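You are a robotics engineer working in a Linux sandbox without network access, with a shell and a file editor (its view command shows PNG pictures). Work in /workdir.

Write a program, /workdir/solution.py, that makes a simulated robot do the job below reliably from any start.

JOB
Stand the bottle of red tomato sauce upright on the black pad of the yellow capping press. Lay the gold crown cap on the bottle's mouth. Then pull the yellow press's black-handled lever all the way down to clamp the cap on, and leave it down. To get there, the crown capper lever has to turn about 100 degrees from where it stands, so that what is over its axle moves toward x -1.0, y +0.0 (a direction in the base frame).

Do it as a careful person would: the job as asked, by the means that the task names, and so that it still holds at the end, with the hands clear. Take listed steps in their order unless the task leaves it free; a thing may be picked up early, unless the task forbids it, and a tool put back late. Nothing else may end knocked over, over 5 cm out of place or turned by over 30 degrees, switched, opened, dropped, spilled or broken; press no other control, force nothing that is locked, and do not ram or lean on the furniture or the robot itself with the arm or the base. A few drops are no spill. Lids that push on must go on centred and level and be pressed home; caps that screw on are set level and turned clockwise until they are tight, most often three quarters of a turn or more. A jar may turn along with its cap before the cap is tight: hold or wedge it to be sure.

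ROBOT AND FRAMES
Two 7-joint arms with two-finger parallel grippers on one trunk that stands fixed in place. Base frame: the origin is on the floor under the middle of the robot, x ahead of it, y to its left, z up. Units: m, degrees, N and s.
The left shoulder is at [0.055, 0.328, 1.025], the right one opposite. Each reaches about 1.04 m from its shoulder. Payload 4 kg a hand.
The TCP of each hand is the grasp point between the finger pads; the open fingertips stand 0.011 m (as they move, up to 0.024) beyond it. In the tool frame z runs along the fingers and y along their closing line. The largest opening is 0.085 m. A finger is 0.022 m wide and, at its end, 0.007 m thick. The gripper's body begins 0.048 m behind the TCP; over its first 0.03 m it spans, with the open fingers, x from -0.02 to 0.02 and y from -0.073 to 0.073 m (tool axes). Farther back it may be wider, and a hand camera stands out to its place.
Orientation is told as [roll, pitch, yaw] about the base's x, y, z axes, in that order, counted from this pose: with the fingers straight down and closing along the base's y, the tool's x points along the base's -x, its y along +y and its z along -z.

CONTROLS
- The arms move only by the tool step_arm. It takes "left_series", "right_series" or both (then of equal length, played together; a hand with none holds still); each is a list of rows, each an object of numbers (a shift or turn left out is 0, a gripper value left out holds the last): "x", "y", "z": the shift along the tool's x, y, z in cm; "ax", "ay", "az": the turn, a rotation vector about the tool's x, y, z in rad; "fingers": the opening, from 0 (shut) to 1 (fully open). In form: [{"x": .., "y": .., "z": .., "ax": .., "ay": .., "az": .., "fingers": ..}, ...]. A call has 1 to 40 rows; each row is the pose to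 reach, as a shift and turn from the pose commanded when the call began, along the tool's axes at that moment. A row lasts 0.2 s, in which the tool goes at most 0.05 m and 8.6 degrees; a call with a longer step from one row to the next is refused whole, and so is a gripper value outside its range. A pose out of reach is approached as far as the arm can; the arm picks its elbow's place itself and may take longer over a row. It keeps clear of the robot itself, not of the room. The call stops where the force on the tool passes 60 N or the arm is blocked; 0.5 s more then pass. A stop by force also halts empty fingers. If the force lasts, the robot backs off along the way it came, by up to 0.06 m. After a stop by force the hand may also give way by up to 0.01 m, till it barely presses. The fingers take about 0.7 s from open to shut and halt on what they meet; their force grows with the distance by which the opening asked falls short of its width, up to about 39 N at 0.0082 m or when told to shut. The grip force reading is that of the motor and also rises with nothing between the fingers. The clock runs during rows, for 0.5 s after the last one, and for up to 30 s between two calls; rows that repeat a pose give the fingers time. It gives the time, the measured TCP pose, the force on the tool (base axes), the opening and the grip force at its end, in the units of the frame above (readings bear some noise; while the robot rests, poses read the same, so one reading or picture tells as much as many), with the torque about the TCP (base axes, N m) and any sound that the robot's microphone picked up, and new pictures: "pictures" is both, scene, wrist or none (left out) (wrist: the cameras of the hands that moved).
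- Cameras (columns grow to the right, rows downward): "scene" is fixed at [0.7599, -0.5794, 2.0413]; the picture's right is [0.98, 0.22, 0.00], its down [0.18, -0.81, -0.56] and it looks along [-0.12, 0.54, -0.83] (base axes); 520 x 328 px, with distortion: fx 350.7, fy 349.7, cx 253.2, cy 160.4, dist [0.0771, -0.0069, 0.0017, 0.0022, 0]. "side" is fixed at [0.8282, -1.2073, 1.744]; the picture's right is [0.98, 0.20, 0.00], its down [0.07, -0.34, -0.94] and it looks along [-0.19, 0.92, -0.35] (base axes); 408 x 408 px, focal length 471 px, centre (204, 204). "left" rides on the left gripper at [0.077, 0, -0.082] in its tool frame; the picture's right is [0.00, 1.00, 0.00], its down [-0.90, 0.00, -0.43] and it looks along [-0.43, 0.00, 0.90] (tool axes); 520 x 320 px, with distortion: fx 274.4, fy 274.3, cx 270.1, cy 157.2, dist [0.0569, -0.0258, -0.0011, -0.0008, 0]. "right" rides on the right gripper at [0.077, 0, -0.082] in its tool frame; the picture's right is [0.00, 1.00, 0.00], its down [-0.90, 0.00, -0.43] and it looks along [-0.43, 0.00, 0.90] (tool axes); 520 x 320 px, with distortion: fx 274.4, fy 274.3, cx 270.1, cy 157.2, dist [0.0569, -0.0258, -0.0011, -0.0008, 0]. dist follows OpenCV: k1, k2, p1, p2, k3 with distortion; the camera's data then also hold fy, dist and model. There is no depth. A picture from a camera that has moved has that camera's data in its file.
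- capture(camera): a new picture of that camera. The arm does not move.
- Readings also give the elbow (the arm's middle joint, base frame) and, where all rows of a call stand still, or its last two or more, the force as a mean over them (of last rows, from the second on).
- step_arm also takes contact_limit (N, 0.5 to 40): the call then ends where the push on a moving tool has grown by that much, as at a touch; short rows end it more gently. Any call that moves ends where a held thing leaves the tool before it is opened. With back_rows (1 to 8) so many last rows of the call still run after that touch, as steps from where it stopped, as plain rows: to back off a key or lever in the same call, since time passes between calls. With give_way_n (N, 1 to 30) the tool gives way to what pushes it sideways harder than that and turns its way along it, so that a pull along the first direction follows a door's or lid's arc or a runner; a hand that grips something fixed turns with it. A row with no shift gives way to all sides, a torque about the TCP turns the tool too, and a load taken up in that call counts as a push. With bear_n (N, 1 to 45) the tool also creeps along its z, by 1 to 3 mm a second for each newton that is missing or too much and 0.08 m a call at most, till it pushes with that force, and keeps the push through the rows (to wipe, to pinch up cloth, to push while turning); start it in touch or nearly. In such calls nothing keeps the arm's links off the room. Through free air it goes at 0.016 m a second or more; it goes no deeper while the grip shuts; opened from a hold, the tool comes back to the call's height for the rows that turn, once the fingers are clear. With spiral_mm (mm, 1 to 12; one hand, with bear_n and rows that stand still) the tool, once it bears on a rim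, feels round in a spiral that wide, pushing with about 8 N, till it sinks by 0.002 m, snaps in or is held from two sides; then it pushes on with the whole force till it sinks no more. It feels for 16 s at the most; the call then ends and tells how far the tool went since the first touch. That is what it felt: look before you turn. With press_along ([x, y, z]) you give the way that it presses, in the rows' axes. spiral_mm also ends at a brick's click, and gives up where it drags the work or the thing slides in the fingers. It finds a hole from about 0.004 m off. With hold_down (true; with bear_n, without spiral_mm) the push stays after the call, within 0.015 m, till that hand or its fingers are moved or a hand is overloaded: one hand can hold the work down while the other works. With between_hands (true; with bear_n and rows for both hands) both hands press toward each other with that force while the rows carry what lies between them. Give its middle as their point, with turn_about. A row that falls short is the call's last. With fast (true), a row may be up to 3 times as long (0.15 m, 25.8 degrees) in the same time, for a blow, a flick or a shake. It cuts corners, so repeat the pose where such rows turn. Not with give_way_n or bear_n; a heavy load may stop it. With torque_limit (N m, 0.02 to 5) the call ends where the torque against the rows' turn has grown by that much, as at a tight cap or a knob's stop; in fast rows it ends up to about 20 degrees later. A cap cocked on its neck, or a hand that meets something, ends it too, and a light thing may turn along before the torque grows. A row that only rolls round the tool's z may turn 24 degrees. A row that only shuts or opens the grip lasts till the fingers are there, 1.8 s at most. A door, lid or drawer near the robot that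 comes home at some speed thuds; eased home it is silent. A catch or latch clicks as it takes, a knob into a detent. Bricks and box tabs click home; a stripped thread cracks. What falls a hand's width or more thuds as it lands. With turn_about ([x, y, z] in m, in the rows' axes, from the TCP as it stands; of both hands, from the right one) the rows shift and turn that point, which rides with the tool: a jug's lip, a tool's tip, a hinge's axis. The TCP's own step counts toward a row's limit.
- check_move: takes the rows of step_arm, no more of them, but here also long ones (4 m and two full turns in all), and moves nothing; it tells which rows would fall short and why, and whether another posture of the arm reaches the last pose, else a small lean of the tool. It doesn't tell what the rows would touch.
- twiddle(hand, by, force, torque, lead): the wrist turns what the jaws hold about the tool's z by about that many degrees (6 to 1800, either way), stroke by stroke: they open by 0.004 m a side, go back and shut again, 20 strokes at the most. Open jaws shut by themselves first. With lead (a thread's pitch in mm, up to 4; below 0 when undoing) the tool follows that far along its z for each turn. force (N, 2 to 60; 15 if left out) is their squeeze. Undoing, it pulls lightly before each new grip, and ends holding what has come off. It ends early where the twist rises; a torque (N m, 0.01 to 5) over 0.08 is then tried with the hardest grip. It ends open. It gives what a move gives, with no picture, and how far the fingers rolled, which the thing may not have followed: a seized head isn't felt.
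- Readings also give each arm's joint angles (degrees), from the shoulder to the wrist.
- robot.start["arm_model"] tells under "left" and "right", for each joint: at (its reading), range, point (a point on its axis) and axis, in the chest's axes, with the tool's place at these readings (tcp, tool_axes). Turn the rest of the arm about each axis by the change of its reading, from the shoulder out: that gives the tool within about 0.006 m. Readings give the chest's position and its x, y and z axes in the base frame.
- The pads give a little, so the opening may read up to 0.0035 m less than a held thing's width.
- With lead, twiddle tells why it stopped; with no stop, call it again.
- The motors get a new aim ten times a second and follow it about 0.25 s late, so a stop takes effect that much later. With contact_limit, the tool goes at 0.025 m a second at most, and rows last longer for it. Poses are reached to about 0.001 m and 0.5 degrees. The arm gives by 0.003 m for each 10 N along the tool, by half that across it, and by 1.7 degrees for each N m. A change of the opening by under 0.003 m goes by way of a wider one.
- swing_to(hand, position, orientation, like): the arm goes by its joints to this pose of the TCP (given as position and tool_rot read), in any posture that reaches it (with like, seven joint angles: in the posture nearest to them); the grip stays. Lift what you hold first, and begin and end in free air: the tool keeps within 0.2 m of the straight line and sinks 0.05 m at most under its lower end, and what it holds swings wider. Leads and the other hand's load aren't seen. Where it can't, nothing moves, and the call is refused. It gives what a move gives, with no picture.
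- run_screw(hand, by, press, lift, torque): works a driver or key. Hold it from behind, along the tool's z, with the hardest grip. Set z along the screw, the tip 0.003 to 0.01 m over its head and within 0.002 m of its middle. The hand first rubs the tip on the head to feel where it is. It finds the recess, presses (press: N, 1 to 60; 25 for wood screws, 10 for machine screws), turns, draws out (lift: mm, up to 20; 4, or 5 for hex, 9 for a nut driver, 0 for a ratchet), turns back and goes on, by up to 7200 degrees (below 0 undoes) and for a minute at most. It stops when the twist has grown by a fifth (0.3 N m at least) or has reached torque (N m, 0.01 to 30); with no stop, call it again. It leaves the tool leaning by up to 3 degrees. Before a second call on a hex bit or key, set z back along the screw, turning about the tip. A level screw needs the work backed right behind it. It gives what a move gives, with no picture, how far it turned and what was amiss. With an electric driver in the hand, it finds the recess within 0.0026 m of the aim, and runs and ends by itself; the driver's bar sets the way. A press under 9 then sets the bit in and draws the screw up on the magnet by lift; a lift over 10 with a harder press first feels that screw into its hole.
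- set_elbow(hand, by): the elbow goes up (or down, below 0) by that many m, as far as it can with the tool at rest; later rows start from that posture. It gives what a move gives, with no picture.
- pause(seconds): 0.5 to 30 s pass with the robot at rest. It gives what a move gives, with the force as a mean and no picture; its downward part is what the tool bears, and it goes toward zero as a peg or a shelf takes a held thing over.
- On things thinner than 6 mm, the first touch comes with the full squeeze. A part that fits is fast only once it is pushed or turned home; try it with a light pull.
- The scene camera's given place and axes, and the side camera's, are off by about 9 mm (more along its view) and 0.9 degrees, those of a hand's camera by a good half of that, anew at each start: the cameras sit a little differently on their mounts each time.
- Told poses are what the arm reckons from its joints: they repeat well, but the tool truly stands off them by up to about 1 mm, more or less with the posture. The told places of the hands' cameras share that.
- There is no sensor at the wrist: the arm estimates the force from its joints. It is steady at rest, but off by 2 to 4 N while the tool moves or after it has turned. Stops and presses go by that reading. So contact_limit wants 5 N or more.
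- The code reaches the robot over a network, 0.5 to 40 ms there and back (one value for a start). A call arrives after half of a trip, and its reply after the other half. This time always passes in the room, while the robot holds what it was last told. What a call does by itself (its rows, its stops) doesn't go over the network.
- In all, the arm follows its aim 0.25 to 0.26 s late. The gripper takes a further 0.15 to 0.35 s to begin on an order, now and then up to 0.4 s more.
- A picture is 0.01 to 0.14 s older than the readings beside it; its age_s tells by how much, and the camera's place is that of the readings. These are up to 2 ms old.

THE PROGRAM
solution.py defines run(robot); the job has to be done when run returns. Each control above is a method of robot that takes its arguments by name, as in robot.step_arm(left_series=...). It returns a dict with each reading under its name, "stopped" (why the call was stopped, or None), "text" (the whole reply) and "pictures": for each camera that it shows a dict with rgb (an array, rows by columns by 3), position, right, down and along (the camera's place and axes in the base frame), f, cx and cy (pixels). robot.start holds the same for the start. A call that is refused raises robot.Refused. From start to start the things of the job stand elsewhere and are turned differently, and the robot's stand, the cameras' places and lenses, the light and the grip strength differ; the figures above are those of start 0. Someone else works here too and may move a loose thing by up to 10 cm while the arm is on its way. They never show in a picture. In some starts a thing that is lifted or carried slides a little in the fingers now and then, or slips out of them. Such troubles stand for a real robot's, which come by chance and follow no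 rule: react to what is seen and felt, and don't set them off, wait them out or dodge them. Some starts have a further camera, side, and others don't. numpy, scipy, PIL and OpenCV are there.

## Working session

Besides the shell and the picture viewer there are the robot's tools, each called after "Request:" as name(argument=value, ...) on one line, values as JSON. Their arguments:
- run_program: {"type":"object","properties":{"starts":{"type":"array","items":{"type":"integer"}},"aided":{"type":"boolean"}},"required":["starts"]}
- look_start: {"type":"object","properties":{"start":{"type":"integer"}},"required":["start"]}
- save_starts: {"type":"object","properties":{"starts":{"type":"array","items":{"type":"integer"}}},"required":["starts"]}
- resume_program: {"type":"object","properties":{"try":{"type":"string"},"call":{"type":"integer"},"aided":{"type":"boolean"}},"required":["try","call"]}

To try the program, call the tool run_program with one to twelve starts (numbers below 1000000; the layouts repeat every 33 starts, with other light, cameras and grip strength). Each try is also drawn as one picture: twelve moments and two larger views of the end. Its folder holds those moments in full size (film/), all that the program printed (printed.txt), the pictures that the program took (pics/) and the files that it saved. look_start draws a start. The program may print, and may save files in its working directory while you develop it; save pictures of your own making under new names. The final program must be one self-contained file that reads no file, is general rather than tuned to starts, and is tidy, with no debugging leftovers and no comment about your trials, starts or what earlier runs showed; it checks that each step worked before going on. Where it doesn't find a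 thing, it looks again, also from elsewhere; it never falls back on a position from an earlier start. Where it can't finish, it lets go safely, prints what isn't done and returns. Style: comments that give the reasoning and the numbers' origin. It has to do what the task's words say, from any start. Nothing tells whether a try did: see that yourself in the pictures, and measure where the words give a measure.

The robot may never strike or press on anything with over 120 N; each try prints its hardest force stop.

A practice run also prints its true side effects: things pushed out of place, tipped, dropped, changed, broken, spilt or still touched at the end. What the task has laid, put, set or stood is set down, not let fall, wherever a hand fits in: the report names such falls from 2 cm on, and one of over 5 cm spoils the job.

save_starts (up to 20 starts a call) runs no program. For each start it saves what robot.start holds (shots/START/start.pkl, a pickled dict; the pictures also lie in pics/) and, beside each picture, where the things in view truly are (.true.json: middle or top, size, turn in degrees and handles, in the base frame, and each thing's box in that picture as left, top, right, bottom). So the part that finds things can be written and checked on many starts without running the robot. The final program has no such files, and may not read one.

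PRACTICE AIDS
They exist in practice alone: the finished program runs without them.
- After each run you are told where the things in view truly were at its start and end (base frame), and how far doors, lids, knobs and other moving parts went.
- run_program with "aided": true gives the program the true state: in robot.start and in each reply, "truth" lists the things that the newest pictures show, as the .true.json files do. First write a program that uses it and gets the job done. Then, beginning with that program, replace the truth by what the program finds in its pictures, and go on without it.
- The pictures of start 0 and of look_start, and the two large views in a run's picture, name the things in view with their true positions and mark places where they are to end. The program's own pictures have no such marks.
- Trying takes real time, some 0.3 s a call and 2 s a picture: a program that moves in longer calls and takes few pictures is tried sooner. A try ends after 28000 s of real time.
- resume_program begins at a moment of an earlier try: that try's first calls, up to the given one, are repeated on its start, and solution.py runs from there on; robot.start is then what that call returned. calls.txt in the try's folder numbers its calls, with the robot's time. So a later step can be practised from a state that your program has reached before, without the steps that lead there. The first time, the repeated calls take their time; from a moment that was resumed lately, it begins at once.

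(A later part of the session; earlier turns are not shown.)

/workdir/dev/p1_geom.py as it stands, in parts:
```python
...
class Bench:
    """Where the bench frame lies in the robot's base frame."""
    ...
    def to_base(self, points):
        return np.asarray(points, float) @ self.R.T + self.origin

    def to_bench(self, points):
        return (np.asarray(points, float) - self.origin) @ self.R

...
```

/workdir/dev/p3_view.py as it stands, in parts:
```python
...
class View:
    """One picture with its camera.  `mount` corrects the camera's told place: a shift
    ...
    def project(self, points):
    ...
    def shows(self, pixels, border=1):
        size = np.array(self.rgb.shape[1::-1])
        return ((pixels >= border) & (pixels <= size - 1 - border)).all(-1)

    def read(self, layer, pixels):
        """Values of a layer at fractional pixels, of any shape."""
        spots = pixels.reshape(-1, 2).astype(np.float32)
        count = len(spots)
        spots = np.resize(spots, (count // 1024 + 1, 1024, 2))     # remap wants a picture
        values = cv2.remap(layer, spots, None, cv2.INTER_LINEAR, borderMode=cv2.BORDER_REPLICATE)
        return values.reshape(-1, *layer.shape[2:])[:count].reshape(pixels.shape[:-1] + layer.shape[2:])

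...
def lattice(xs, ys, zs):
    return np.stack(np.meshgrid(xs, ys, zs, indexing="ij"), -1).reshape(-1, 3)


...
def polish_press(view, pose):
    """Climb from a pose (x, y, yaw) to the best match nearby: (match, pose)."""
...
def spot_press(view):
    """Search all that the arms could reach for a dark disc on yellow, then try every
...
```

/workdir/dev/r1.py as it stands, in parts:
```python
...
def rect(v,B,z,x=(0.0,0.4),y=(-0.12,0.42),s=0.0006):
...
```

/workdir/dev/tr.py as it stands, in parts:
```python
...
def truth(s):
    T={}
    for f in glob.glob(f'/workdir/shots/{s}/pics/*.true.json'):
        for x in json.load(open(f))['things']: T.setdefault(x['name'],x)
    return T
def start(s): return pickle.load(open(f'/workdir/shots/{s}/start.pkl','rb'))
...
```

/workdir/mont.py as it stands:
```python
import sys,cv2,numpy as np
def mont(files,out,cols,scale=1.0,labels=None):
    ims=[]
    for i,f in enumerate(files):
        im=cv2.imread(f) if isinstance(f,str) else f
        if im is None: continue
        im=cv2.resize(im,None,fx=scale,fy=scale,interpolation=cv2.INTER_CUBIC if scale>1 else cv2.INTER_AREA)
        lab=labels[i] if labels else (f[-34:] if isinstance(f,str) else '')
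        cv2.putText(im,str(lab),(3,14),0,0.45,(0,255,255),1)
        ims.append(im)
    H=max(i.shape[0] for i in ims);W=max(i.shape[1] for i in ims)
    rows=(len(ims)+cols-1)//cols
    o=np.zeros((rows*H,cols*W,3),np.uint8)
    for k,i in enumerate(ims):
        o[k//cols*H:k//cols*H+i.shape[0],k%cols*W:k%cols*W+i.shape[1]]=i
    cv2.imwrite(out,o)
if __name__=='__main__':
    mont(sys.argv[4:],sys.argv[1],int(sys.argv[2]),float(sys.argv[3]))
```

```bash
cd /workdir/dev; cat p4_fit.py p4b_things.py; cat r1.py r2.py h1.py; cat dev_log.py dev_run.py
```

```text
def outline(view, cloud, spacing):
    """Points along the silhouette of a convex cloud, `spacing` pixels apart, and the
    outward direction of the silhouette in the picture at each."""
    flat = view.flat(cloud) * view.focal
    hull = cv2.convexHull(flat.astype(np.float32), returnPoints=False)[:, 0]
    hull = np.r_[hull, hull[0]]
    sides = np.diff(flat[hull], axis=0)
    lengths = np.linalg.norm(sides, axis=1) + 1e-9
    ends = np.r_[0.0, np.cumsum(lengths)]
    along = np.arange(0.0, ends[-1], spacing)
    side = np.searchsorted(ends, along, side="right") - 1
    share = ((along - ends[side]) / lengths[side])[:, None]
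    points = cloud[hull[side]] * (1 - share) + cloud[hull[side + 1]] * share
    return points, sides[side][:, ::-1] * (1, -1) / lengths[side, None]


def edges_near(view, pixels, normals, inside, outside, reach):
    """Look along each normal for the edge that has the layer `inside` before it and
    `outside` behind it.  Gives its distance in pixels and whether it is a clear one."""
    steps = np.arange(-reach - 3, reach + 3.1, 0.5)
    line = pixels[:, None] + steps[:, None] * normals[:, None]
    colour = view.read(view.rgb, line)
    slope = np.linalg.norm(colour[:, 2:] - colour[:, :-2], axis=2)
    gate = view.read(inside, line[:, :-12]) * view.read(outside, line[:, 12:])
    score = slope[:, 5:-5] * gate
    best, rows = score.argmax(1), np.arange(len(pixels))
    around = best[:, None] + 5 + np.arange(-4, 5)
    weight = slope[rows[:, None], around]
    weight = np.maximum(weight - 0.5 * weight.max(1, keepdims=True), 0) + 1e-6
    distance = (steps[1:-1][around] * weight).sum(1) / weight.sum(1)
    clear = (score[rows, best] > 7) & (gate[rows, best] > 0.5) & view.shows(line).all(1)
    return distance, clear


def press_edges(view, bench):
    """Find the outlines of both pads and both columns in a hand's picture.  Gives rows of
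    (point in the bench frame, normal in the picture, edge's place along that normal),
    or None if the picture doesn't show them well.  The view is left aligned to them."""
    def column(y, top):
        return np.vstack([ring(COLUMN_R, z, 48, COLUMN_X, y) for z in (0.045, top)])

    parts = [(ring(PAD_R, PAD_TOP), view.dark, view.paint),
             (ring(0.040, PAD_TOP, y=CORKER_Y), view.dark, view.red),
             (column(0.0, 0.35), view.yellow, 1 - view.yellow),
             (column(CORKER_Y, 0.29), view.red, 1 - view.red)]
    mount = np.zeros(6)
    for reach in (9, 5, 3, 2):
        found = []
        for cloud, inside, outside in parts:
            points, normals = outline(view, bench.to_base(cloud), 3.0)
            pixels = view.project(points)
            distance, clear = edges_near(view, pixels, normals, inside, outside, reach)
            # A column runs on into its foot and head, so only its sides are edges.
            clear &= np.abs(points[:, 2, None] - BENCH_Z - (0.045, 0.29, 0.35)).min(1) > 0.002
            found.append(np.c_[bench.to_bench(points), normals, (pixels * normals).sum(1) + distance][clear])
        edges = np.vstack(found)
        if sum(len(part) >= 6 for part in found) < 3:
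            return None
        mount = least_squares(lambda m: np.r_[edge_errors(view, edges, bench, m), m / 0.03], mount,
                              loss="soft_l1", f_scale=0.4, x_scale=0.001).x
    close = np.abs(edge_errors(view, edges, bench, mount)) < 0.8
    return edges[close] if close.sum() > 80 and close.mean() > 0.6 else None


def edge_errors(view, edges, bench, mount):
    view.place(mount)
    return (view.project(bench.to_base(edges[:, :3])) * edges[:, 3:5]).sum(1) - edges[:, 5]


def fit_press(sightings, bench):
    """The bench and the camera's mount that explain all (view, edges) of one hand at once.
    The mount's error turns with the hand and the bench's doesn't, which tells them apart."""
    def errors(x):
        rows = [edge_errors(view, edges, Bench(*x[:3]), x[3:]) for view, edges in sightings]
        return np.concatenate(rows + [0.3 * x[3:] / MOUNT_SPREAD])

    x = least_squares(errors, np.r_[bench.pose_xy, np.zeros(6)], loss="soft_l1", f_scale=0.4,
                      x_scale=np.r_[0.001, 0.001, 0.2, np.full(6, 0.001)]).x
    return Bench(*x[:3]), x[3:]


# ------------------------------------------------------------------ the bottle and the cap
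def standing(places):
    """Places (bench frame) at the height of what lies under them: bench or base plate."""
    places = np.array(places, float) * (1, 1, 0)
    places[..., 2] = np.where(block_distance(places, BASE_PLATES) <= 0, PAD_TOP, 0.0)
    return places


def bench_grid(step):
    xs, ys = np.arange(-0.19, 0.37, step), np.arange(-0.88, 0.57, step)
    return standing(lattice(xs, ys, 0.0)).reshape(len(xs), len(ys), 3)


def in_sight(eye, points, blocks):
    """Whether no block lies between the eye and each point (bench frame)."""
    share = np.linspace(0.0, 1.0, 40)[:, None, None] ** 1.5
    return block_distance(points + share * (eye - points), blocks).min(0) > 0.002


def around(place, reach, step):
    offsets = np.arange(-reach, reach + step / 2, step)
    return place + lattice(offsets, offsets, 0.0)


def facing(view, places):
    """For each place (base frame), rows of axes: toward the camera, across, up."""
    toward = unit((view.position - places) * (1, 1, 0))
    return np.stack([toward, np.cross(UP, toward), np.broadcast_to(UP, toward.shape)], -2)


def bottle_match(view, feet):
    """How well the colours fit the bottle at these feet (base frame); 1 at best."""
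    def share(layer, points, unseen):
        return view.share(layer, feet[:, None] + points @ axes, unseen)

    axes = facing(view, feet)
    body = np.vstack([lattice(0.0, (-0.018, 0.0, 0.018), (0.025, 0.06, 0.1, 0.13)),
                      lattice(0.02, (-0.01, 0.01), 0.016), lattice(0.0, (-0.01, 0.01), 0.15)])
    beside = np.vstack([lattice(0.0, (-0.038, 0.038), (0.02, 0.07, 0.13)),
                        lattice(0.04, (-0.012, 0.012), 0.0), lattice(0.0, (-0.012, 0.012), 0.2)])
    neck = lattice(0.0, 0.0, (0.19, 0.2, 0.21))
    return ((share(view.sauce, body, 0.3) - share(view.sauce, beside, 0.0))
            * (0.8 + 0.2 * share(ramp(view.tint, 0.02, 0.08), neck, 0.5)))


def spot_bottle(view, bench):
    """(match, foot in the bench frame) of the best place on the whole bench."""
    feet = bench_grid(0.005).reshape(-1, 3)
    match = bottle_match(view, bench.to_base(feet))
    best = np.flatnonzero(match > match.max() - 0.04)
    best = best[np.linalg.norm(feet[best] - feet[np.argmax(match)], axis=1) < 0.06]
    foot = feet[best].mean(0)
    # The thick glass of the foot hides sauce, so the colours fit best 0.01 m too far off.
    return match.max(), standing(foot + 0.01 * unit((bench.to_bench(view.position) - foot) * (1, 1, 0)))


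def fit_bottle(view, bench, near):
    """(match of outline and colours, foot in the bench frame) for the best place about there.
    For low views only: seen from above, the glass mirrors too much."""
    sauce = np.vstack([ring(r, z) for r, z in SAUCE_PROFILE])
    foot = bench.to_base(near)
    shifts = lattice(np.arange(-0.04, 0.041, 0.004), np.arange(-0.016, 0.017, 0.001), 0.0) @ facing(view, foot)
    points, normals = outline(view, foot + sauce, 4.0)
    pixels = view.project(points + shifts[:, None])
    step = view.read(view.tint, pixels + 2.5 * normals) - view.read(view.tint, pixels - 2.5 * normals)
    foot = foot + shifts[np.argmax((np.clip(step, 0, 0.1) * view.shows(pixels)).mean(1))]
    inside, outside = ramp(view.tint, -0.02, -0.07), ramp(view.tint, -0.07, -0.02)
    for reach in (3, 2, 1.5):
        foot[2] = BENCH_Z + standing(bench.to_bench(foot))[2]
        points, normals = outline(view, foot + sauce, 2.0)
        shift, fitting = pull_to_edges(view, points, normals, inside, outside, reach, (0.01, 0.01, 0.0003))
        foot = foot + shift
    return (fitting + bottle_match(view, foot[None])[0]) / 2, standing(bench.to_bench(foot))


def pull_to_edges(view, points, normals, inside, outside, reach, spread):
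    """The shift that lays points (base frame) on the picture's edges, held back by how far
    it is expected to go along each axis; and the share of the points that then fit."""
    pixels = view.project(points)
    distance, clear = edges_near(view, pixels, normals, inside, outside, reach)
    if clear.sum() < 10:
        return np.zeros(3), 0.0

    def errors(shift):
        return (((view.project(points + shift) - pixels) * normals).sum(1) - distance)[clear]

    shift = least_squares(lambda s: np.r_[errors(s), s / spread], np.zeros(3), loss="cauchy",
                          f_scale=0.7, x_scale=0.001).x
    return shift, (np.abs(errors(shift)) < 1.0).sum() / max(view.shows(pixels, 6).sum(), 0.5 * len(points))


def cap_edges(view, places, flipped):
    """The cap's visible edges at these places (base frame), with their normals in the picture:
    the upper rim, the near half of the lower one and the two sloping sides."""
    lower, upper = (CAP_TOP_R, CAP_R) if flipped else (CAP_R, CAP_TOP_R)
    sides = [np.linspace((0, side * lower, 0), (0, side * upper, CAP_H), 6) for side in (-1, 1)]
    curves = [ring(upper, CAP_H, 32), np.roll(ring(lower, 0.0, 40), 9, 0)[:19]] + sides
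    points = [places[:, None] + curve @ facing(view, places) for curve in curves]
    tangents = np.concatenate([unit(np.gradient(view.project(p), axis=1) + 1e-9) for p in points], 1)
    return np.concatenate(points, 1), tangents[..., ::-1] * (1, -1)


def cap_skirt(view, places):
    """Points along the cap's near side, which is gold; its top mirrors whatever is behind."""
    return places[:, None] + np.roll(ring(0.0143, CAP_H / 2, 24), 4, 0)[:9] @ facing(view, places)


def cap_gold(view, places):
    return view.share(view.yellow, cap_skirt(view, places))


def mere_paint(view, places):
    """What to take off a match that has yellow all round it and no metal's shine on its
    skirt: shadows and edges on the press's plate fit a cap's outline by half."""
    shine = view.read(np.log(view.bright + 15), view.project(cap_skirt(view, places))).std(1)
    return 0.25 * view.share(view.yellow, places[:, None] + ring(0.026, 0.0, 12)) * ramp(shine, 0.25, 0.12)


def cap_match(view, places, flipped, blur):
    """How well the picture's edges fit the cap at these places; 1 at best."""
    def contrast(offset):
        a, b = view.read(colour, pixels + offset), view.read(colour, pixels - offset)
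        return np.linalg.norm(a - b, axis=-1)

    colour = cv2.GaussianBlur(np.log(view.rgb + 15), (0, 0), blur)
    points, normals = cap_edges(view, places, flipped)
    pixels = view.project(points)
    edge = contrast(1.3 * blur * normals) - contrast(1.3 * blur * normals[..., ::-1] * (1, -1))
    return (np.tanh(edge / 0.12) * view.shows(pixels)).mean(1) * (0.5 + 0.5 * cap_gold(view, places))


def fit_cap(view, bench, near, flipped=False, reach=0.014):
    """(match, middle of the cap's underside in the bench frame) for the best fit about there."""
    place = bench.to_base(near)
    pixel = np.linalg.norm(place - view.position) / view.focal[0]       # metres
    for reach, step, rises in ((reach, 0.002, (0.0,)), (0.004, 0.001, (-0.002, -0.001, 0.0, 0.001, 0.002))):
        places = np.vstack([around(place + rise * UP, reach, step) for rise in rises])
        match = cap_match(view, places, flipped, max(0.6 * step / pixel, 0.8))
        place = places[np.argmax(match - 10 * np.abs(places[:, 2] - place[2]))]
    rough, anywhere = place, np.ones_like(view.tint)
    for reach in (2, 1):
        points, normals = cap_edges(view, place[None], flipped)
        place = place + pull_to_edges(view, points[0], normals[0], anywhere, anywhere, reach, (0.005, 0.005, 0.001))[0]
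    # Before yellow paint the edges can lead astray, which shows in an unlikely height.
    if abs(bench.to_bench(place)[2] - near[2]) > 0.0035:
        place = rough
    return (cap_match(view, place[None], flipped, 1.0) - mere_paint(view, place[None]))[0], bench.to_bench(place)


def cap_spots(view, bench, blocks):
    """(match, place in the bench frame) for the likeliest places on the whole bench.  Gold in
    line with a block is brass or paint, and the yellow plate's bolts look like small caps."""
    grid = bench_grid(0.004)
    places = grid.reshape(-1, 3)
    tried = np.flatnonzero(cap_gold(view, bench.to_base(places)) > 0.4)
    tried = tried[block_distance(places[tried] + 0.002 * UP, BOLTS + blocks) > CAP_R - 0.005]
    tried = tried[in_sight(bench.to_bench(view.position), places[tried] + CAP_H * UP, blocks)]
    if not len(tried):
        return []
    spots = bench.to_base(places[tried])
    blur = 0.002 * view.focal[0] / np.median(np.linalg.norm(spots - view.position, axis=1))
    match = np.zeros(len(places))
    match[tried] = cap_match(view, spots, False, max(blur, 0.8)) - mere_paint(view, spots)
    match = match.reshape(grid.shape[:2])
    return [(match[i, j], grid[i, j]) for i, j in peaks(match, 7, 3) if match[i, j] > 0.2]


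from lib import *
# rectified top views of the corner behind the corker, at given heights
def rect(v,B,z,x=(0.0,0.4),y=(-0.12,0.42),s=0.0006):
    xs=np.arange(x[1],x[0],-s);ys=np.arange(y[1],y[0],-s)
    px=v.project(B.to_base(lattice(xs,ys,z))).reshape(len(xs),len(ys),2)
    im=(v.read(v.rgb,px)*v.shows(px)[...,None]).astype(np.uint8)[...,::-1].copy()
    for gx in np.arange(0.05,0.4,0.05):
        i=int((x[1]-gx)/s);im[i,::4]=(255,255,0);cv2.putText(im,'%.2f'%gx,(2,i),0,0.4,(255,255,0))
    for gy in np.arange(-0.1,0.42,0.05):
        j=int((y[1]-gy)/s);im[::4,j]=(255,255,0);cv2.putText(im,'%.2f'%gy,(j,im.shape[0]-3),0,0.4,(255,255,0))
    return im
if __name__=='__main__':
  ims=[];labs=[]
  for a in sys.argv[1:]:
    run,n,z=a.split(':');D=load(run);p=[p for p in D['pics'] if p['n']==int(n)][0]
    B,m=calib(D,p['cam']);ims.append(rect(View(p['pic'],m),B,float(z)));labs.append(a)
  mont(ims,'/workdir/v/a.png',2,1,labs)
from r1 import *
s,c=np.sin(np.radians(25.5)),np.cos(np.radians(25.5));Rc=np.array([[0,-c,-s],[1,0,0],[0,-s,c]])
def tview(p):
    q=dict(p['pic']);q['position']=p['pose'][0]+p['pose'][1]@CAMERA_AT;q['right'],q['down'],q['along']=(p['pose'][1]@Rc).T
    return View(q,p['mount']),Bench(*p['bench'])
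def get(run,n): return tview([p for p in load(run)['pics'] if p['n']==n][0])
if __name__=='__main__':
  ims=[];labs=[]
  for a in sys.argv[1:]:
    run,n,z=a.split(':');v,B=get(run,int(n));ims.append(rect(v,B,float(z),x=(0.1,0.4),y=(-0.1,0.5),s=0.00065));labs.append(a)
  mont(ims,'/workdir/v/a.png',2,1,labs)
# kinematics-only harness: runs the planning of all steps with made-up perception
import sys,time
for f in ('p0_head','p1_geom','p3_view','p4_fit','p4b_things','p2_arm','p5_ways','p6_job'): exec(open('/workdir/dev/'+f+'.py').read())
import tr
np.set_printoptions(precision=3,suppress=True,linewidth=170)
class Fake:
    class Refused(Exception): pass
    def __init__(s,st):
        s.start=tr.start(st);S=s.start;s.ch={n:Chain(S['arm_model'][n],S['chest position'],S['chest axes']) for n in('left','right')}
        s.q={n:np.radians(S[n+'_joint angles']) for n in s.ch};s.w={n:0.085 for n in s.ch};s.calls=0;s.hook=None
    def reply(s,stopped=None):
        r={'stopped':stopped};s.calls+=1
        for n in s.ch:
            p,R,_,_=s.ch[n].forward(s.q[n][None])
            with warnings.catch_warnings():
                warnings.simplefilter('ignore');e=Rotation.from_matrix(R[0]@TOOL_DOWN).as_euler('xyz',degrees=True)
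            r.update({n+'_position':p[0],n+'_tool_rot':e,n+'_joint angles':np.degrees(s.q[n]),n+'_grip_width':s.w[n],n+'_contact_force':np.zeros(3)})
        return r
    def swing_to(s,hand,position,orientation,like): s.q[hand]=np.radians(like);return s.reply()
    def pause(s,seconds): return s.reply()
    def step_arm(s,**k):
        n='left' if 'left_series' in k else 'right';c=s.ch[n];p,R,_,_=c.forward(s.q[n][None]);p,R=p[0],R[0]
        for r in k[n+'_series']:
            P=p+R@np.array([r['x'],r['y'],r['z']])/100;Q=R@turn([r['ax'],r['ay'],r['az']])
            s.q[n]=c.solve(s.q[n][None],P[None],Q[None],5,damping=0.003)[0][0]
            if 'fingers' in r: s.w[n]=r['fingers']*0.085
        return s.reply()
def mk(st,err=(0,0,0)):
    r=Fake(st);J=Job(r);T=tr.truth(st);p=T['capper bottle stand'];TB=Bench(p['top'][0],p['top'][1],p['yaw']+90)
    b=TB.to_bench(T['sauce bottle']['centre'])*(1,1,0);c=TB.to_bench(T['crown cap']['centre'])*(1,1,0)
    J.bench=Bench(*(TB.pose_xy+err));g=globals()
    Arm.look=lambda s:'view';g['polish_press']=lambda v,p:(1,p);g['press_edges']=lambda v,b:1;g['fit_press']=lambda S,b:(TB,np.zeros(6))
    return J,b,c,TB
def desc(J,begun,j=(2,-2)):
    if not begun: return ' ---- NONE ----'
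    st=begun[2];return ' %s %4.0f %4.0f'%(begun[0].name[0],*[wrap(heading(st[k][1][:,2])-J.bench.pose_xy[2]) for k in j])
def caldesc(J):
    return ' '.join('%s%d'%(a.name[0],len(a.sightings)) for a in J.arms)
if __name__=='__main__':
  rng=np.random.default_rng(0)
  for st in map(int,sys.argv[1:]):
    t=time.time();J,b,c,TB=mk(st,rng.normal(size=3)*(0.02,0.02,1.5) if st!=16 else (0.025,0.042,0));o='%2d'%st
    arms=sorted(J.arms,key=lambda arm:np.linalg.norm(arm.shoulder-J.bench.origin))
    D=[];Arm.look=lambda s:D.append('%s%.0f'%(s.name[0],100*np.linalg.norm(s.pose[0]+s.pose[1]@CAMERA_AT-TB.to_base([0,0.08,0.03])))) or 'v'
    if not any(J.calibrate(a) for a in arms): print(o,'NO CAL');continue
    o+=' look' if J.look_at(b+0.08*UP,0.45) else ' NOLOOK';D[-1]='L'
    J.bottle=b
    g=J.begin_work(lambda bench:bottle_ways(bench,b),J.room(bottle=False),MAX_OPENING,0.004);o+=' B'+desc(J,g)
    if g: g[0].go(*g[2][1:])
    J.bottle=ON_PAD;J.done=1
    o+=' look' if J.look_at(c+0.006*UP,0.24) else ' NOLOOK';D[-1]='L'
    g=J.begin_work(lambda bench:cap_ways(bench,c,J.mouth()),J.cap_room(),CAP_OPENING,0.002);o+=' C'+desc(J,g)
    if g: g[0].go(*g[2][1:],g[2][-2])
    else:
        g=J.begin_work(lambda bench:cap_sliding_ways(bench,c,J.room()),J.room(),0.0,0.001);o+=' S'+desc(J,g)
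        if g: g[0].go(*g[2][1:])
    J.done=2
    ch=[(az,tl,sd) for az in (0,-60,-40,40,60,80) for tl in ((80,64),(90,78),(100,80),(90,90),(110,94)) for sd in (1,-1)]
    g=J.begin_work(lambda bench:[(0.3*(x[0]==0),Pull(bench,*x).stations(0)) for x in ch],J.room(lever=False),HANDLE_OPENING,0.004);o+=' P'+desc(J,g)
    if g: g[0].go(*g[2][1:])
    J.lever=85
    ch=[(az,tl,r) for az in (0,-20,20,-40,40) for tl in (25,40,55) for r in (0,180)]
    g=J.begin_work(lambda bench:[(-abs(x[0])/150,Push(bench,*x).stations(85)) for x in ch],J.room(lever=False),0.0,0.004);o+=' D'+desc(J,g)
    if g: g[0].go(Push(J.bench,*ch[g[1]]).pose(89))
    J.lever=103.3
    o+=' park' if J.park() else ' NOPARK'
    print(o,' '.join(D),'calls',J.robot.calls,'%.0fs'%(time.time()-t),flush=True)

# ---- development logging
import pickle,time,traceback,sys
np.set_printoptions(precision=4,suppress=True,linewidth=170)
class Logged:
    def __init__(s,robot):
        s.r=robot;s.start=robot.start;s.Refused=robot.Refused;s.truth={t['name']:t for t in robot.start.get('truth',[])};s.pics=[];s.job=None;s.t=0;s.n=0;s.fresh={}
    def __getattr__(s,name):
        f=getattr(s.r,name)
        def g(**k):
            st=[fr.name for fr in traceback.extract_stack()[:-1]];tag='/'.join(n for n in st if n not in('run','_run_module_as_main','_run_code','w','rf','gr','<module>','main','play','go','g','<lambda>','<genexpr>'))
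            s.n+=1
            try: r=f(**k)
            except s.Refused as e:
                print('   REFUSED',name,tag,str(e)[:200]);raise
            s.t=r.get('time_s',s.t)
            if r.get('stopped'): (det if 'as much as was asked' in r['stopped'] else lambda *a:(print(*a),det(*a)))('   STOP #%d t=%.0f'%(s.n,s.t),tag,r['stopped'][:110],[r[a+'_contact_force'] for a in('left','right') if a+'_series' in k])
            snd=[l for l in r.get('text','').split('\n') if 'sound' in l.lower() or 'heard' in l.lower()]
            if snd: det('   SOUND #%d'%s.n,tag,snd)
            if name=='capture':
                s.fresh={t['name']:t for t in r.get('truth',[])};s.truth.update(s.fresh)
                arm=[a for a in s.job.arms if a.name==k['camera']]
                s.pics.append(dict(tag=tag,n=s.n,cam=k['camera'],pic=r['pictures'][k['camera']],truth=dict(s.fresh),pose=arm[0].pose if arm else None,width=arm[0].width if arm else None,mount=arm[0].mount if arm else None,bench=tuple(s.job.bench.pose_xy) if s.job.bench else None))
            return r
        return g
    def dump(s):
        pickle.dump(dict(start=s.start,pics=s.pics),open('pics.pkl','wb'))

# ---- dev: vision-only run that logs errors against truth
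import io
DET=open('detail.txt','w')
def det(*a): print(*a,file=DET,flush=True)
def TBench():
    q=LOG.truth.get('capper bottle stand');return q and Bench(q['top'][0],q['top'][1],q['yaw']+90)
def terr(name,place,dz):
    t=LOG.fresh.get(name);B=TBench()
    if t is None or B is None: return 'notruth'
    p=B.to_bench(t['centre'])-dz*UP
    return ('true %s tilt %s'%((p*1e3).round(0),t.get('tilt')))+('' if place is None else ' err %s'%((place-p)*1e3).round(1))
def wrapm(cls,name,show):
    f=getattr(cls,name)
    def w(self,*a,**k):
        t=time.process_time();r=f(self,*a,**k)
        det('#%d t=%.0f %s %s (%.1fs)'%(LOG.n,LOG.t,name,show(self,r,*a),time.process_time()-t));return r
    setattr(cls,name,w)
def wrapf(name,show):
    f=globals()[name]
    def w(*a,**k):
        r=f(*a,**k);det('      ',name,show(r,*a));return r
    globals()[name]=w
wrapf('fit_bottle',lambda r,*a:'%.2f'%r[0]);wrapf('fit_cap',lambda r,*a:'%.2f %s %s'%(r[0],(r[1]*1e3).round(1),'F' if a[3] else ''));wrapf('spot_bottle',lambda r,*a:'%.2f %s'%(r[0],(r[1]*1e3).round(0)))
wrapf('cap_spots',lambda r,*a:' '.join('%.2f%s'%(m,(p[:2]*1e3).round(0)) for m,p in r));wrapf('press_edges',lambda r,*a:None if r is None else len(r))
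wrapm(Job,'measure_bottle',lambda s,r,*a:'%s %s'%(None if r is None else (r*1e3).round(1),terr('sauce bottle',r,0.11)))
wrapm(Job,'measure_cap',lambda s,r,*a:'%s %s %s'%(None if r is None else (r*1e3).round(1),'FLIP' if s.flipped else '',terr('crown cap',r,0.003)))
wrapm(Job,'search_bottle',lambda s,r:terr('sauce bottle',s.bottle,0.11))
wrapm(Job,'calibrate',lambda s,r,a:'%s %s %s'%(a.name,r,TBench() and ((s.bench.pose_xy-TBench().pose_xy)*(1e3,1e3,1)).round(1)))
wrapm(Job,'begin_work',lambda s,r,*a:r and (r[0].name,int(r[1])))
for n in('carry_bottle','slide_cap','turn_cap_over','put_cap_on','pull_lever','press_lever','rise','look_at'):
    if n!='rise': wrapm(Job,n,lambda s,r,*a:'')
wrapm(Job,'approach',lambda s,r,*a:None if r is None else (r*1e3).round(1))
wrapm(Job,'carry_cap',lambda s,r,*a:'%s w=%.4f'%(r,a[0].width))
_an=Push.angle
def an(s,pose):
    a=_an(s,pose)
    if a>96: det('   pressed to %.1f'%a)
    return a
Push.angle=an
_rf=Arm.rest_force
def rf(self):
    f=_rf(self);det('       force',f,self.width);return f
Arm.rest_force=rf
_gr=Arm.grip
def gr(self,o):
    _gr(self,o)
    if o==0: det('       grip',self.width)
Arm.grip=gr
_run=run;_Job=Job
class Job(_Job):
    def __init__(s,r): LOG.job=s;super().__init__(r)
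def run(robot):
    global LOG
    LOG=Logged(robot)
    try: _run(LOG);print('calls',LOG.n,'cpu %.0f'%time.process_time())
    except Exception: print(traceback.format_exc()[-700:])
    finally: LOG.dump()
```

```bash
cd /workdir/dev; python3 - <<'E'
s=open('r1.py').read()
s=s.replace("for gx in np.arange(0.05,0.4,0.05):\n        i=int((x[1]-gx)/s);","for gx in np.arange(-0.5,0.6,0.05):\n        i=int((x[1]-gx)/s)\n        if not 0<=i<im.shape[0]: continue\n        ")
s=s.replace("for gy in np.arange(-0.1,0.42,0.05):\n        j=int((y[1]-gy)/s);","for gy in np.arange(-1,1,0.05):\n        j=int((y[1]-gy)/s)\n        if not 0<=j<im.shape[1]: continue\n        ")
open('r1.py','w').write(s)
E
python3 r2.py 018_start22:47:0.0 018_start22:47:0.045 017_start22:48:0.0 017_start22:51:0.0; cat lib.py
```

```text
import sys,pickle,time,glob,os
for f in ('p0_head','p1_geom','p3_view','p4_fit','p4b_things'): exec(open('/workdir/dev/'+f+'.py').read())
sys.path.insert(0,'/workdir')
from mont import mont
np.set_printoptions(precision=2,suppress=True,linewidth=170)
def load(run): return pickle.load(open(f'/workdir/runs/{run}/pics.pkl','rb'))
def tbench(D):
    p=[t for t in D['start']['truth'] if t['name']=='capper bottle stand'][0];return np.array([p['top'][0],p['top'][1],p['yaw']+90])
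def calib(D,cam,off=(0.02,-0.01,3),verbose=False):
    B=Bench(*(tbench(D)+off));S=[];m=None
    for p in D['pics']:
        if 'calibrate' in p['tag'] and p['cam']==cam:
            v=View(p['pic']);match,pose=polish_press(v,B.pose_xy);e=press_edges(v,Bench(*pose))
            if e is not None: S.append((v,e));B,m=fit_press(S,B);err=0
            if verbose: print('  ',p['n'],'%.2f'%match,e is not None and len(e),(B.pose_xy-tbench(D))*(1e3,1e3,1),m[:3]*1e3,np.degrees(m[3:]),'%.2f'%err)
    return B,m
RUNS=['010_start1','010_start6','010_start22','010_start30','009_start25','009_start31']
```

View /workdir/v/a.png

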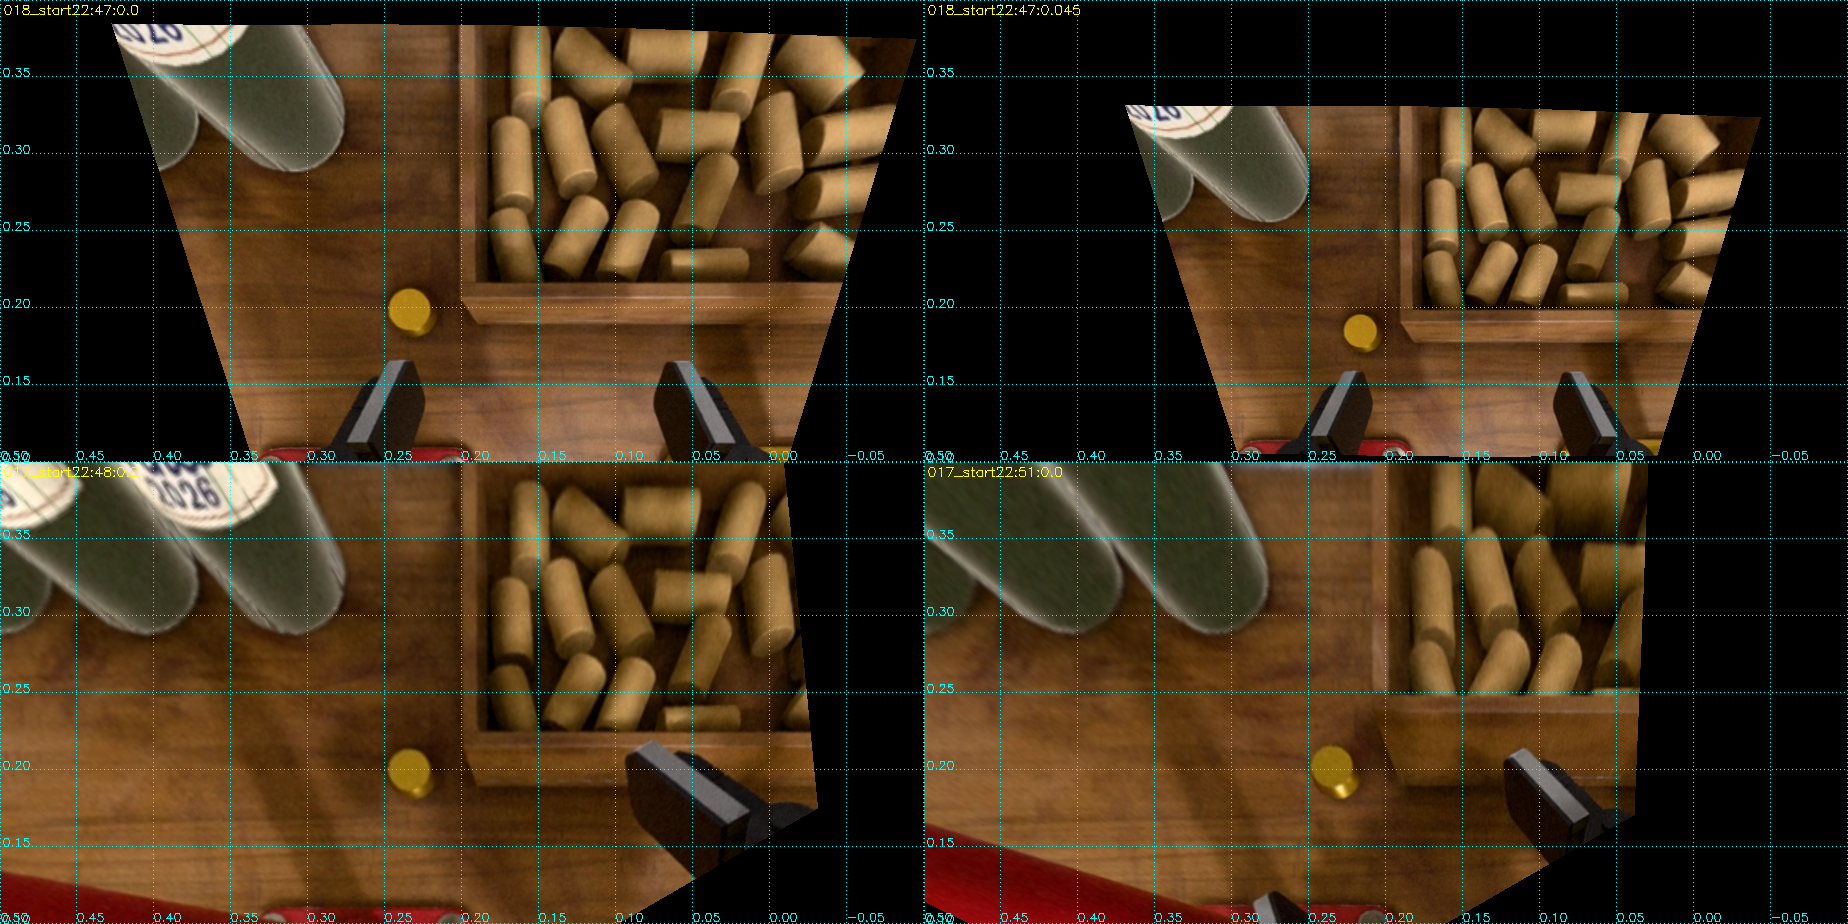

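```bash
cd /workdir/dev; cat tr.py; cat > r3.py <<'E'
from r1 import *
import tr
ims=[];labs=[]
for st in map(int,sys.argv[1:]):
    S=tr.start(st);p=tr.truth(st)['capper bottle stand'];B=Bench(p['top'][0],p['top'][1],p['yaw']+90)
    v=View(S['pictures']['scene']);m,pose=spot_press(v);B=Bench(*pose)
    ims.append(rect(v,B,0.0,x=(-0.2,0.6),y=(-0.2,0.7),s=0.002));labs.append('%d %.0f'%(st,p['yaw']+90))
mont(ims,'/workdir/v/a.png',4,1,labs)
E
python3 r3.py 0 3 6 9 12 15 18 21 22 25 28 31
```

```text
import json,glob,pickle,numpy as np
from base import *
def truth(s):
    T={}
    for f in glob.glob(f'/workdir/shots/{s}/pics/*.true.json'):
        for x in json.load(open(f))['things']: T.setdefault(x['name'],x)
    return T
def start(s): return pickle.load(open(f'/workdir/shots/{s}/start.pkl','rb'))
def frame(s):
    p=truth(s)['capper bottle stand']; return np.array(p['top'])-[0,0,0.01],Rz(p['yaw']+90)
```

View /workdir/v/a.png

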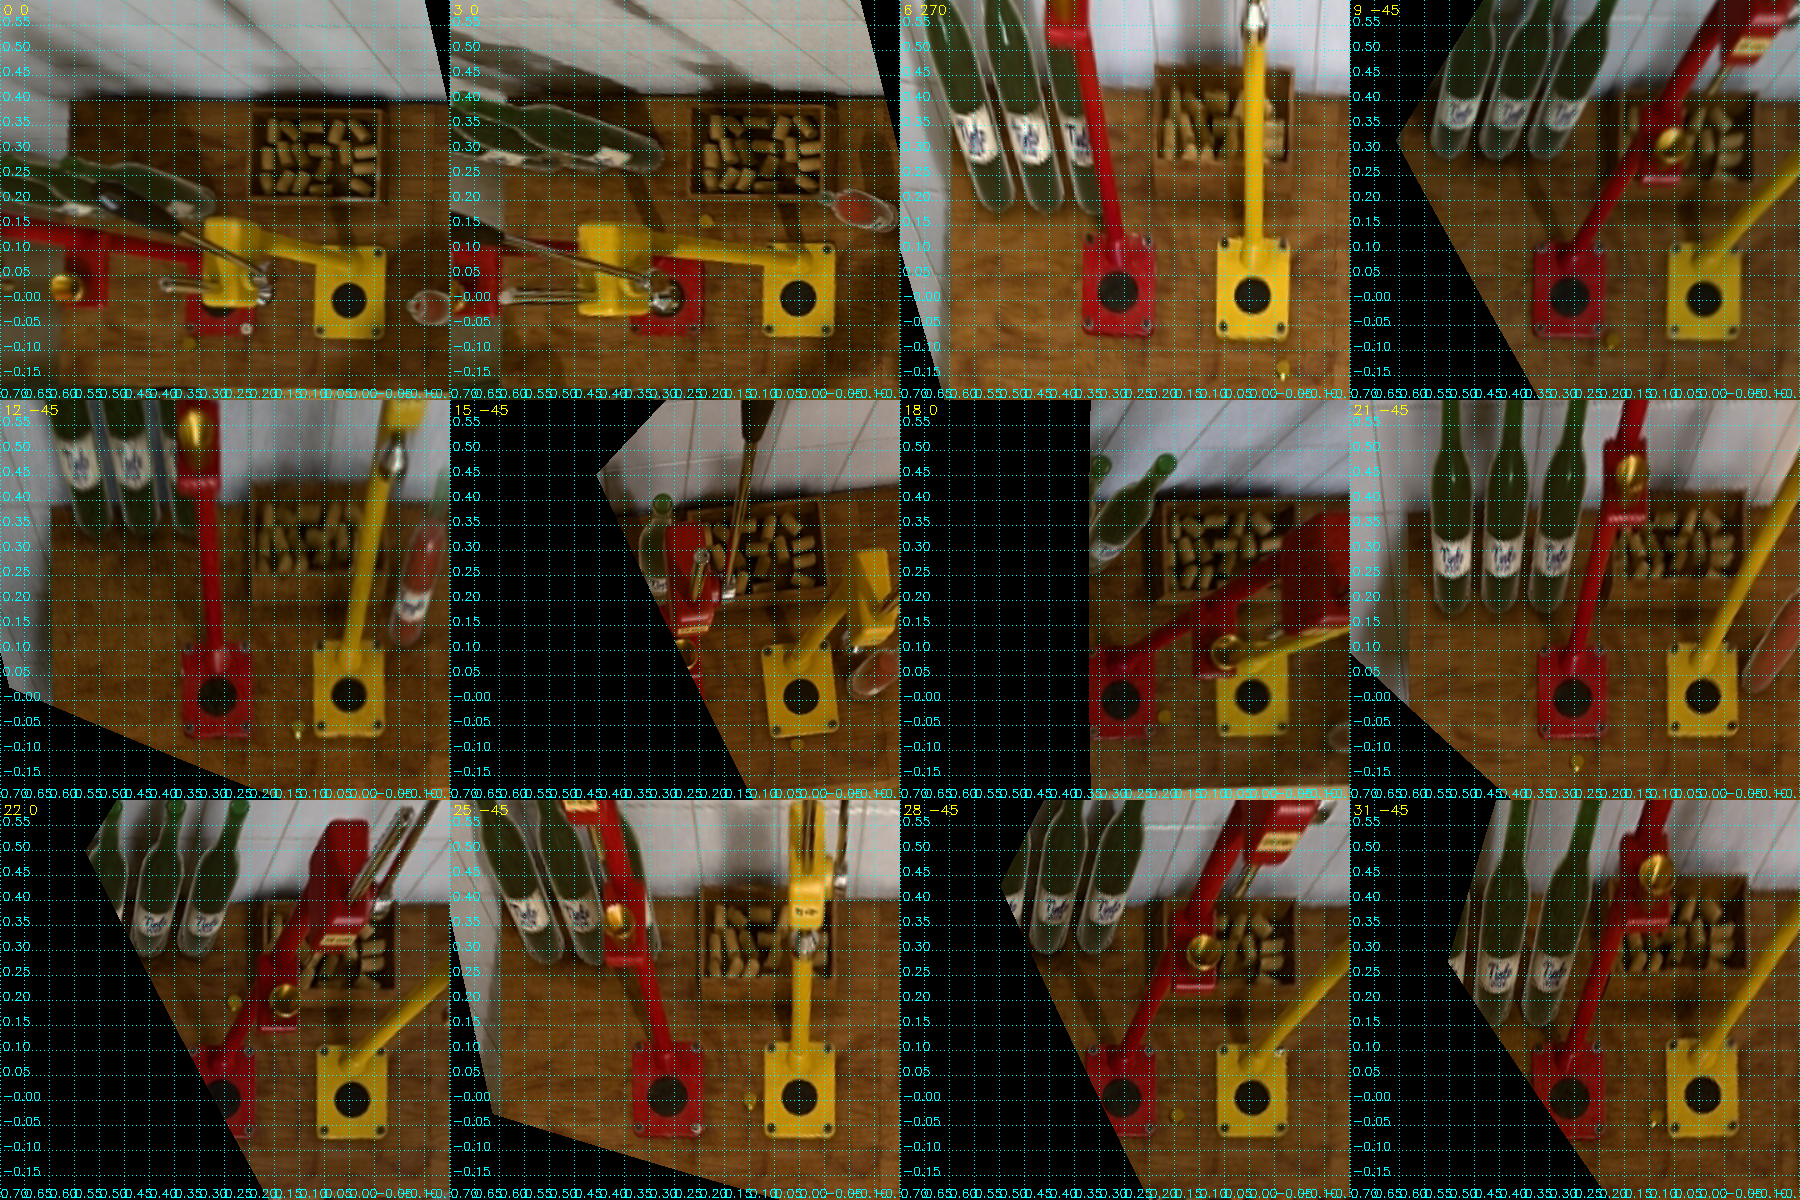

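```bash
cd /workdir/dev; python3 - <<'E'
import tr,collections
c=collections.Counter()
for s in range(33):
    for k in tr.truth(s): c[k]+=1
print(c)
E
cat > r3.py <<'E'
from r1 import *
import tr
ims=[];labs=[]
cam=sys.argv[1];x=eval(sys.argv[2]);y=eval(sys.argv[3]);sc=float(sys.argv[4]);cols=int(sys.argv[5])
for st in eval(sys.argv[6]):
    S=tr.start(st);p=tr.truth(st)['capper bottle stand'];B=Bench(p['top'][0],p['top'][1],p['yaw']+90)
    v=View(S['pictures'][cam]);m,pose=polish_press(v,B.pose_xy);m,pose=polish_press(v,pose);B=Bench(*pose)
    xs=np.arange(x[1],x[0],-sc);ys=np.arange(y[1],y[0],-sc)
    px=v.project(B.to_base(lattice(xs,ys,0))).reshape(len(xs),len(ys),2)
    im=(np.clip(v.read(v.rgb,px)*1.3,0,255)*v.shows(px)[...,None]).astype(np.uint8)[...,::-1].copy()
    for gx in np.arange(-0.5,0.6,0.1):
        i=int((x[1]-gx)/sc)
        if 0<=i<im.shape[0]: im[i,::6]=(255,255,0);cv2.putText(im,'%.1f'%gx,(2,i),0,0.35,(255,255,0))
    for gy in np.arange(-1,1,0.1):
        j=int((y[1]-gy)/sc)
        if 0<=j<im.shape[1]: im[::6,j]=(255,255,0);cv2.putText(im,'%.1f'%gy,(j,im.shape[0]-3),0,0.35,(255,255,0))
    ims.append(im);labs.append('%d'%st)
mont(ims,'/workdir/v/a.png',cols,1,labs)
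E
python3 r3.py scene "(-0.22,0.5)" "(-0.98,-0.1)" 0.003 6 "range(33)"
```

```text
Counter({'sauce bottle': 33, 'capper bottle stand': 33, 'crown cap': 33, 'first sauce bottle mouth': 33, 'crown capper lever': 33, 'brass weight': 32, 'soap block': 21, 'left balance pan': 17, 'balance beam': 17, 'bottling bench label drawer': 16, 'crown capper ram': 11, 'right balance pan': 10, 'bottling bench cap drawer': 3, 'preserve jar': 1})
```

View /workdir/v/a.png

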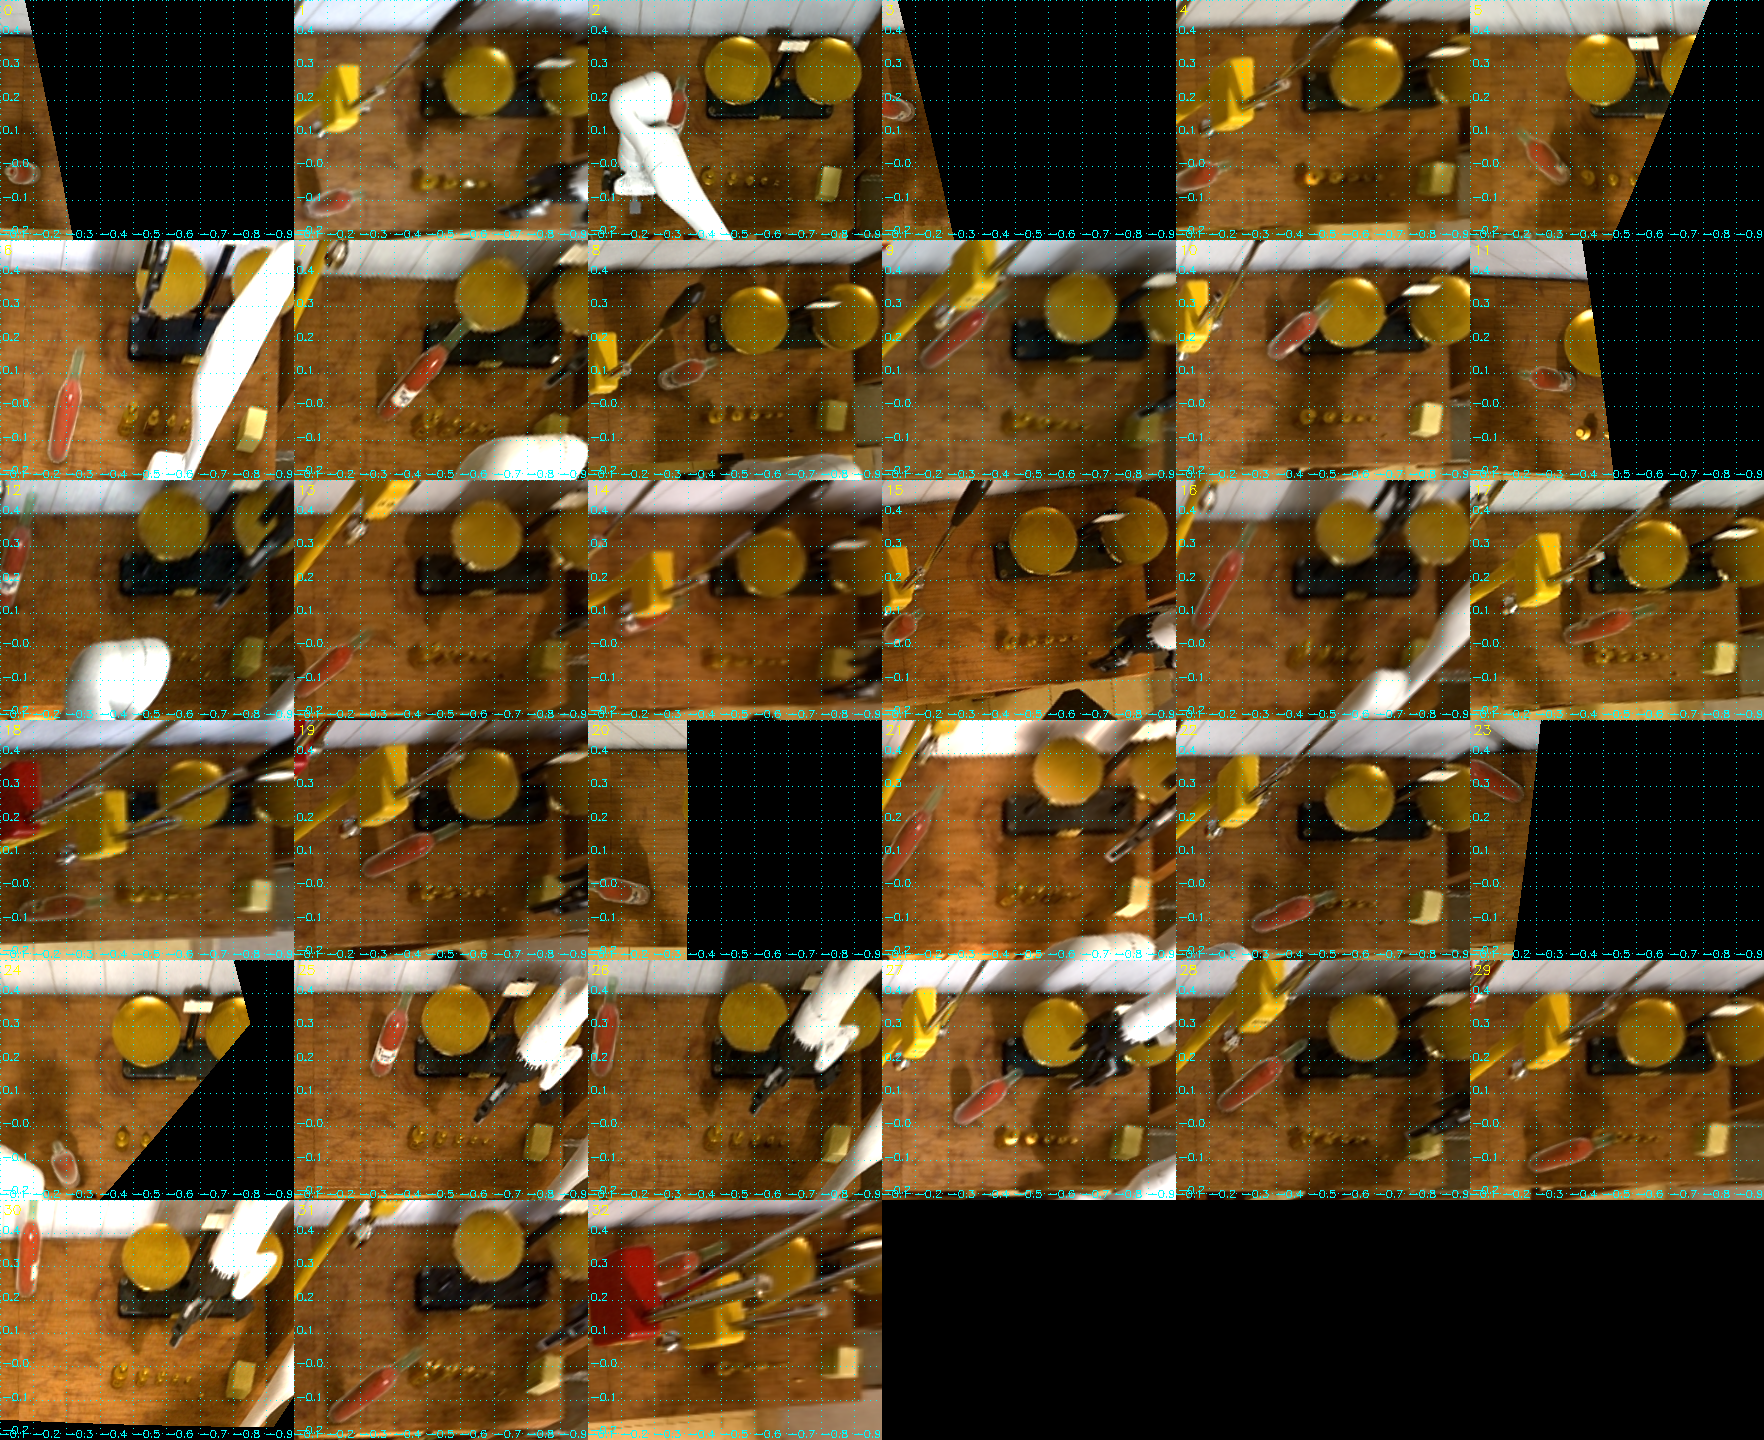

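```bash
cd /workdir/dev; python3 r3.py scene "(-0.0,0.6)" "(0.1,0.75)" 0.0026 7 "range(33)"; python3 - <<'E'
exec(open('lib.py').read())
import tr,collections
P=collections.defaultdict(list)
for s in range(33):
    T=tr.truth(s);p=T['capper bottle stand'];B=Bench(p['top'][0],p['top'][1],p['yaw']+90)
    for k,t in T.items():
        if k in('left balance pan','right balance pan','soap block','balance beam','preserve jar'): P[k].append(B.to_bench(t.get('centre',t.get('top'))))
for k,v in P.items(): print(k,np.min(v,0)*1e3,np.max(v,0)*1e3)
E
```

```text
preserve jar [-465.  856.  310.] [-465.  856.  310.]
left balance pan [ 199.4 -525.   106. ] [ 200.82 -524.67  106.  ]
balance beam [ 200.11 -650.     74.  ] [ 201.53 -649.83   74.  ]
soap block [ -60.81 -820.24   19.  ] [ -60.   -819.54   19.  ]
right balance pan [ 199.4 -775.   106. ] [ 200.   -774.99  106.  ]
```

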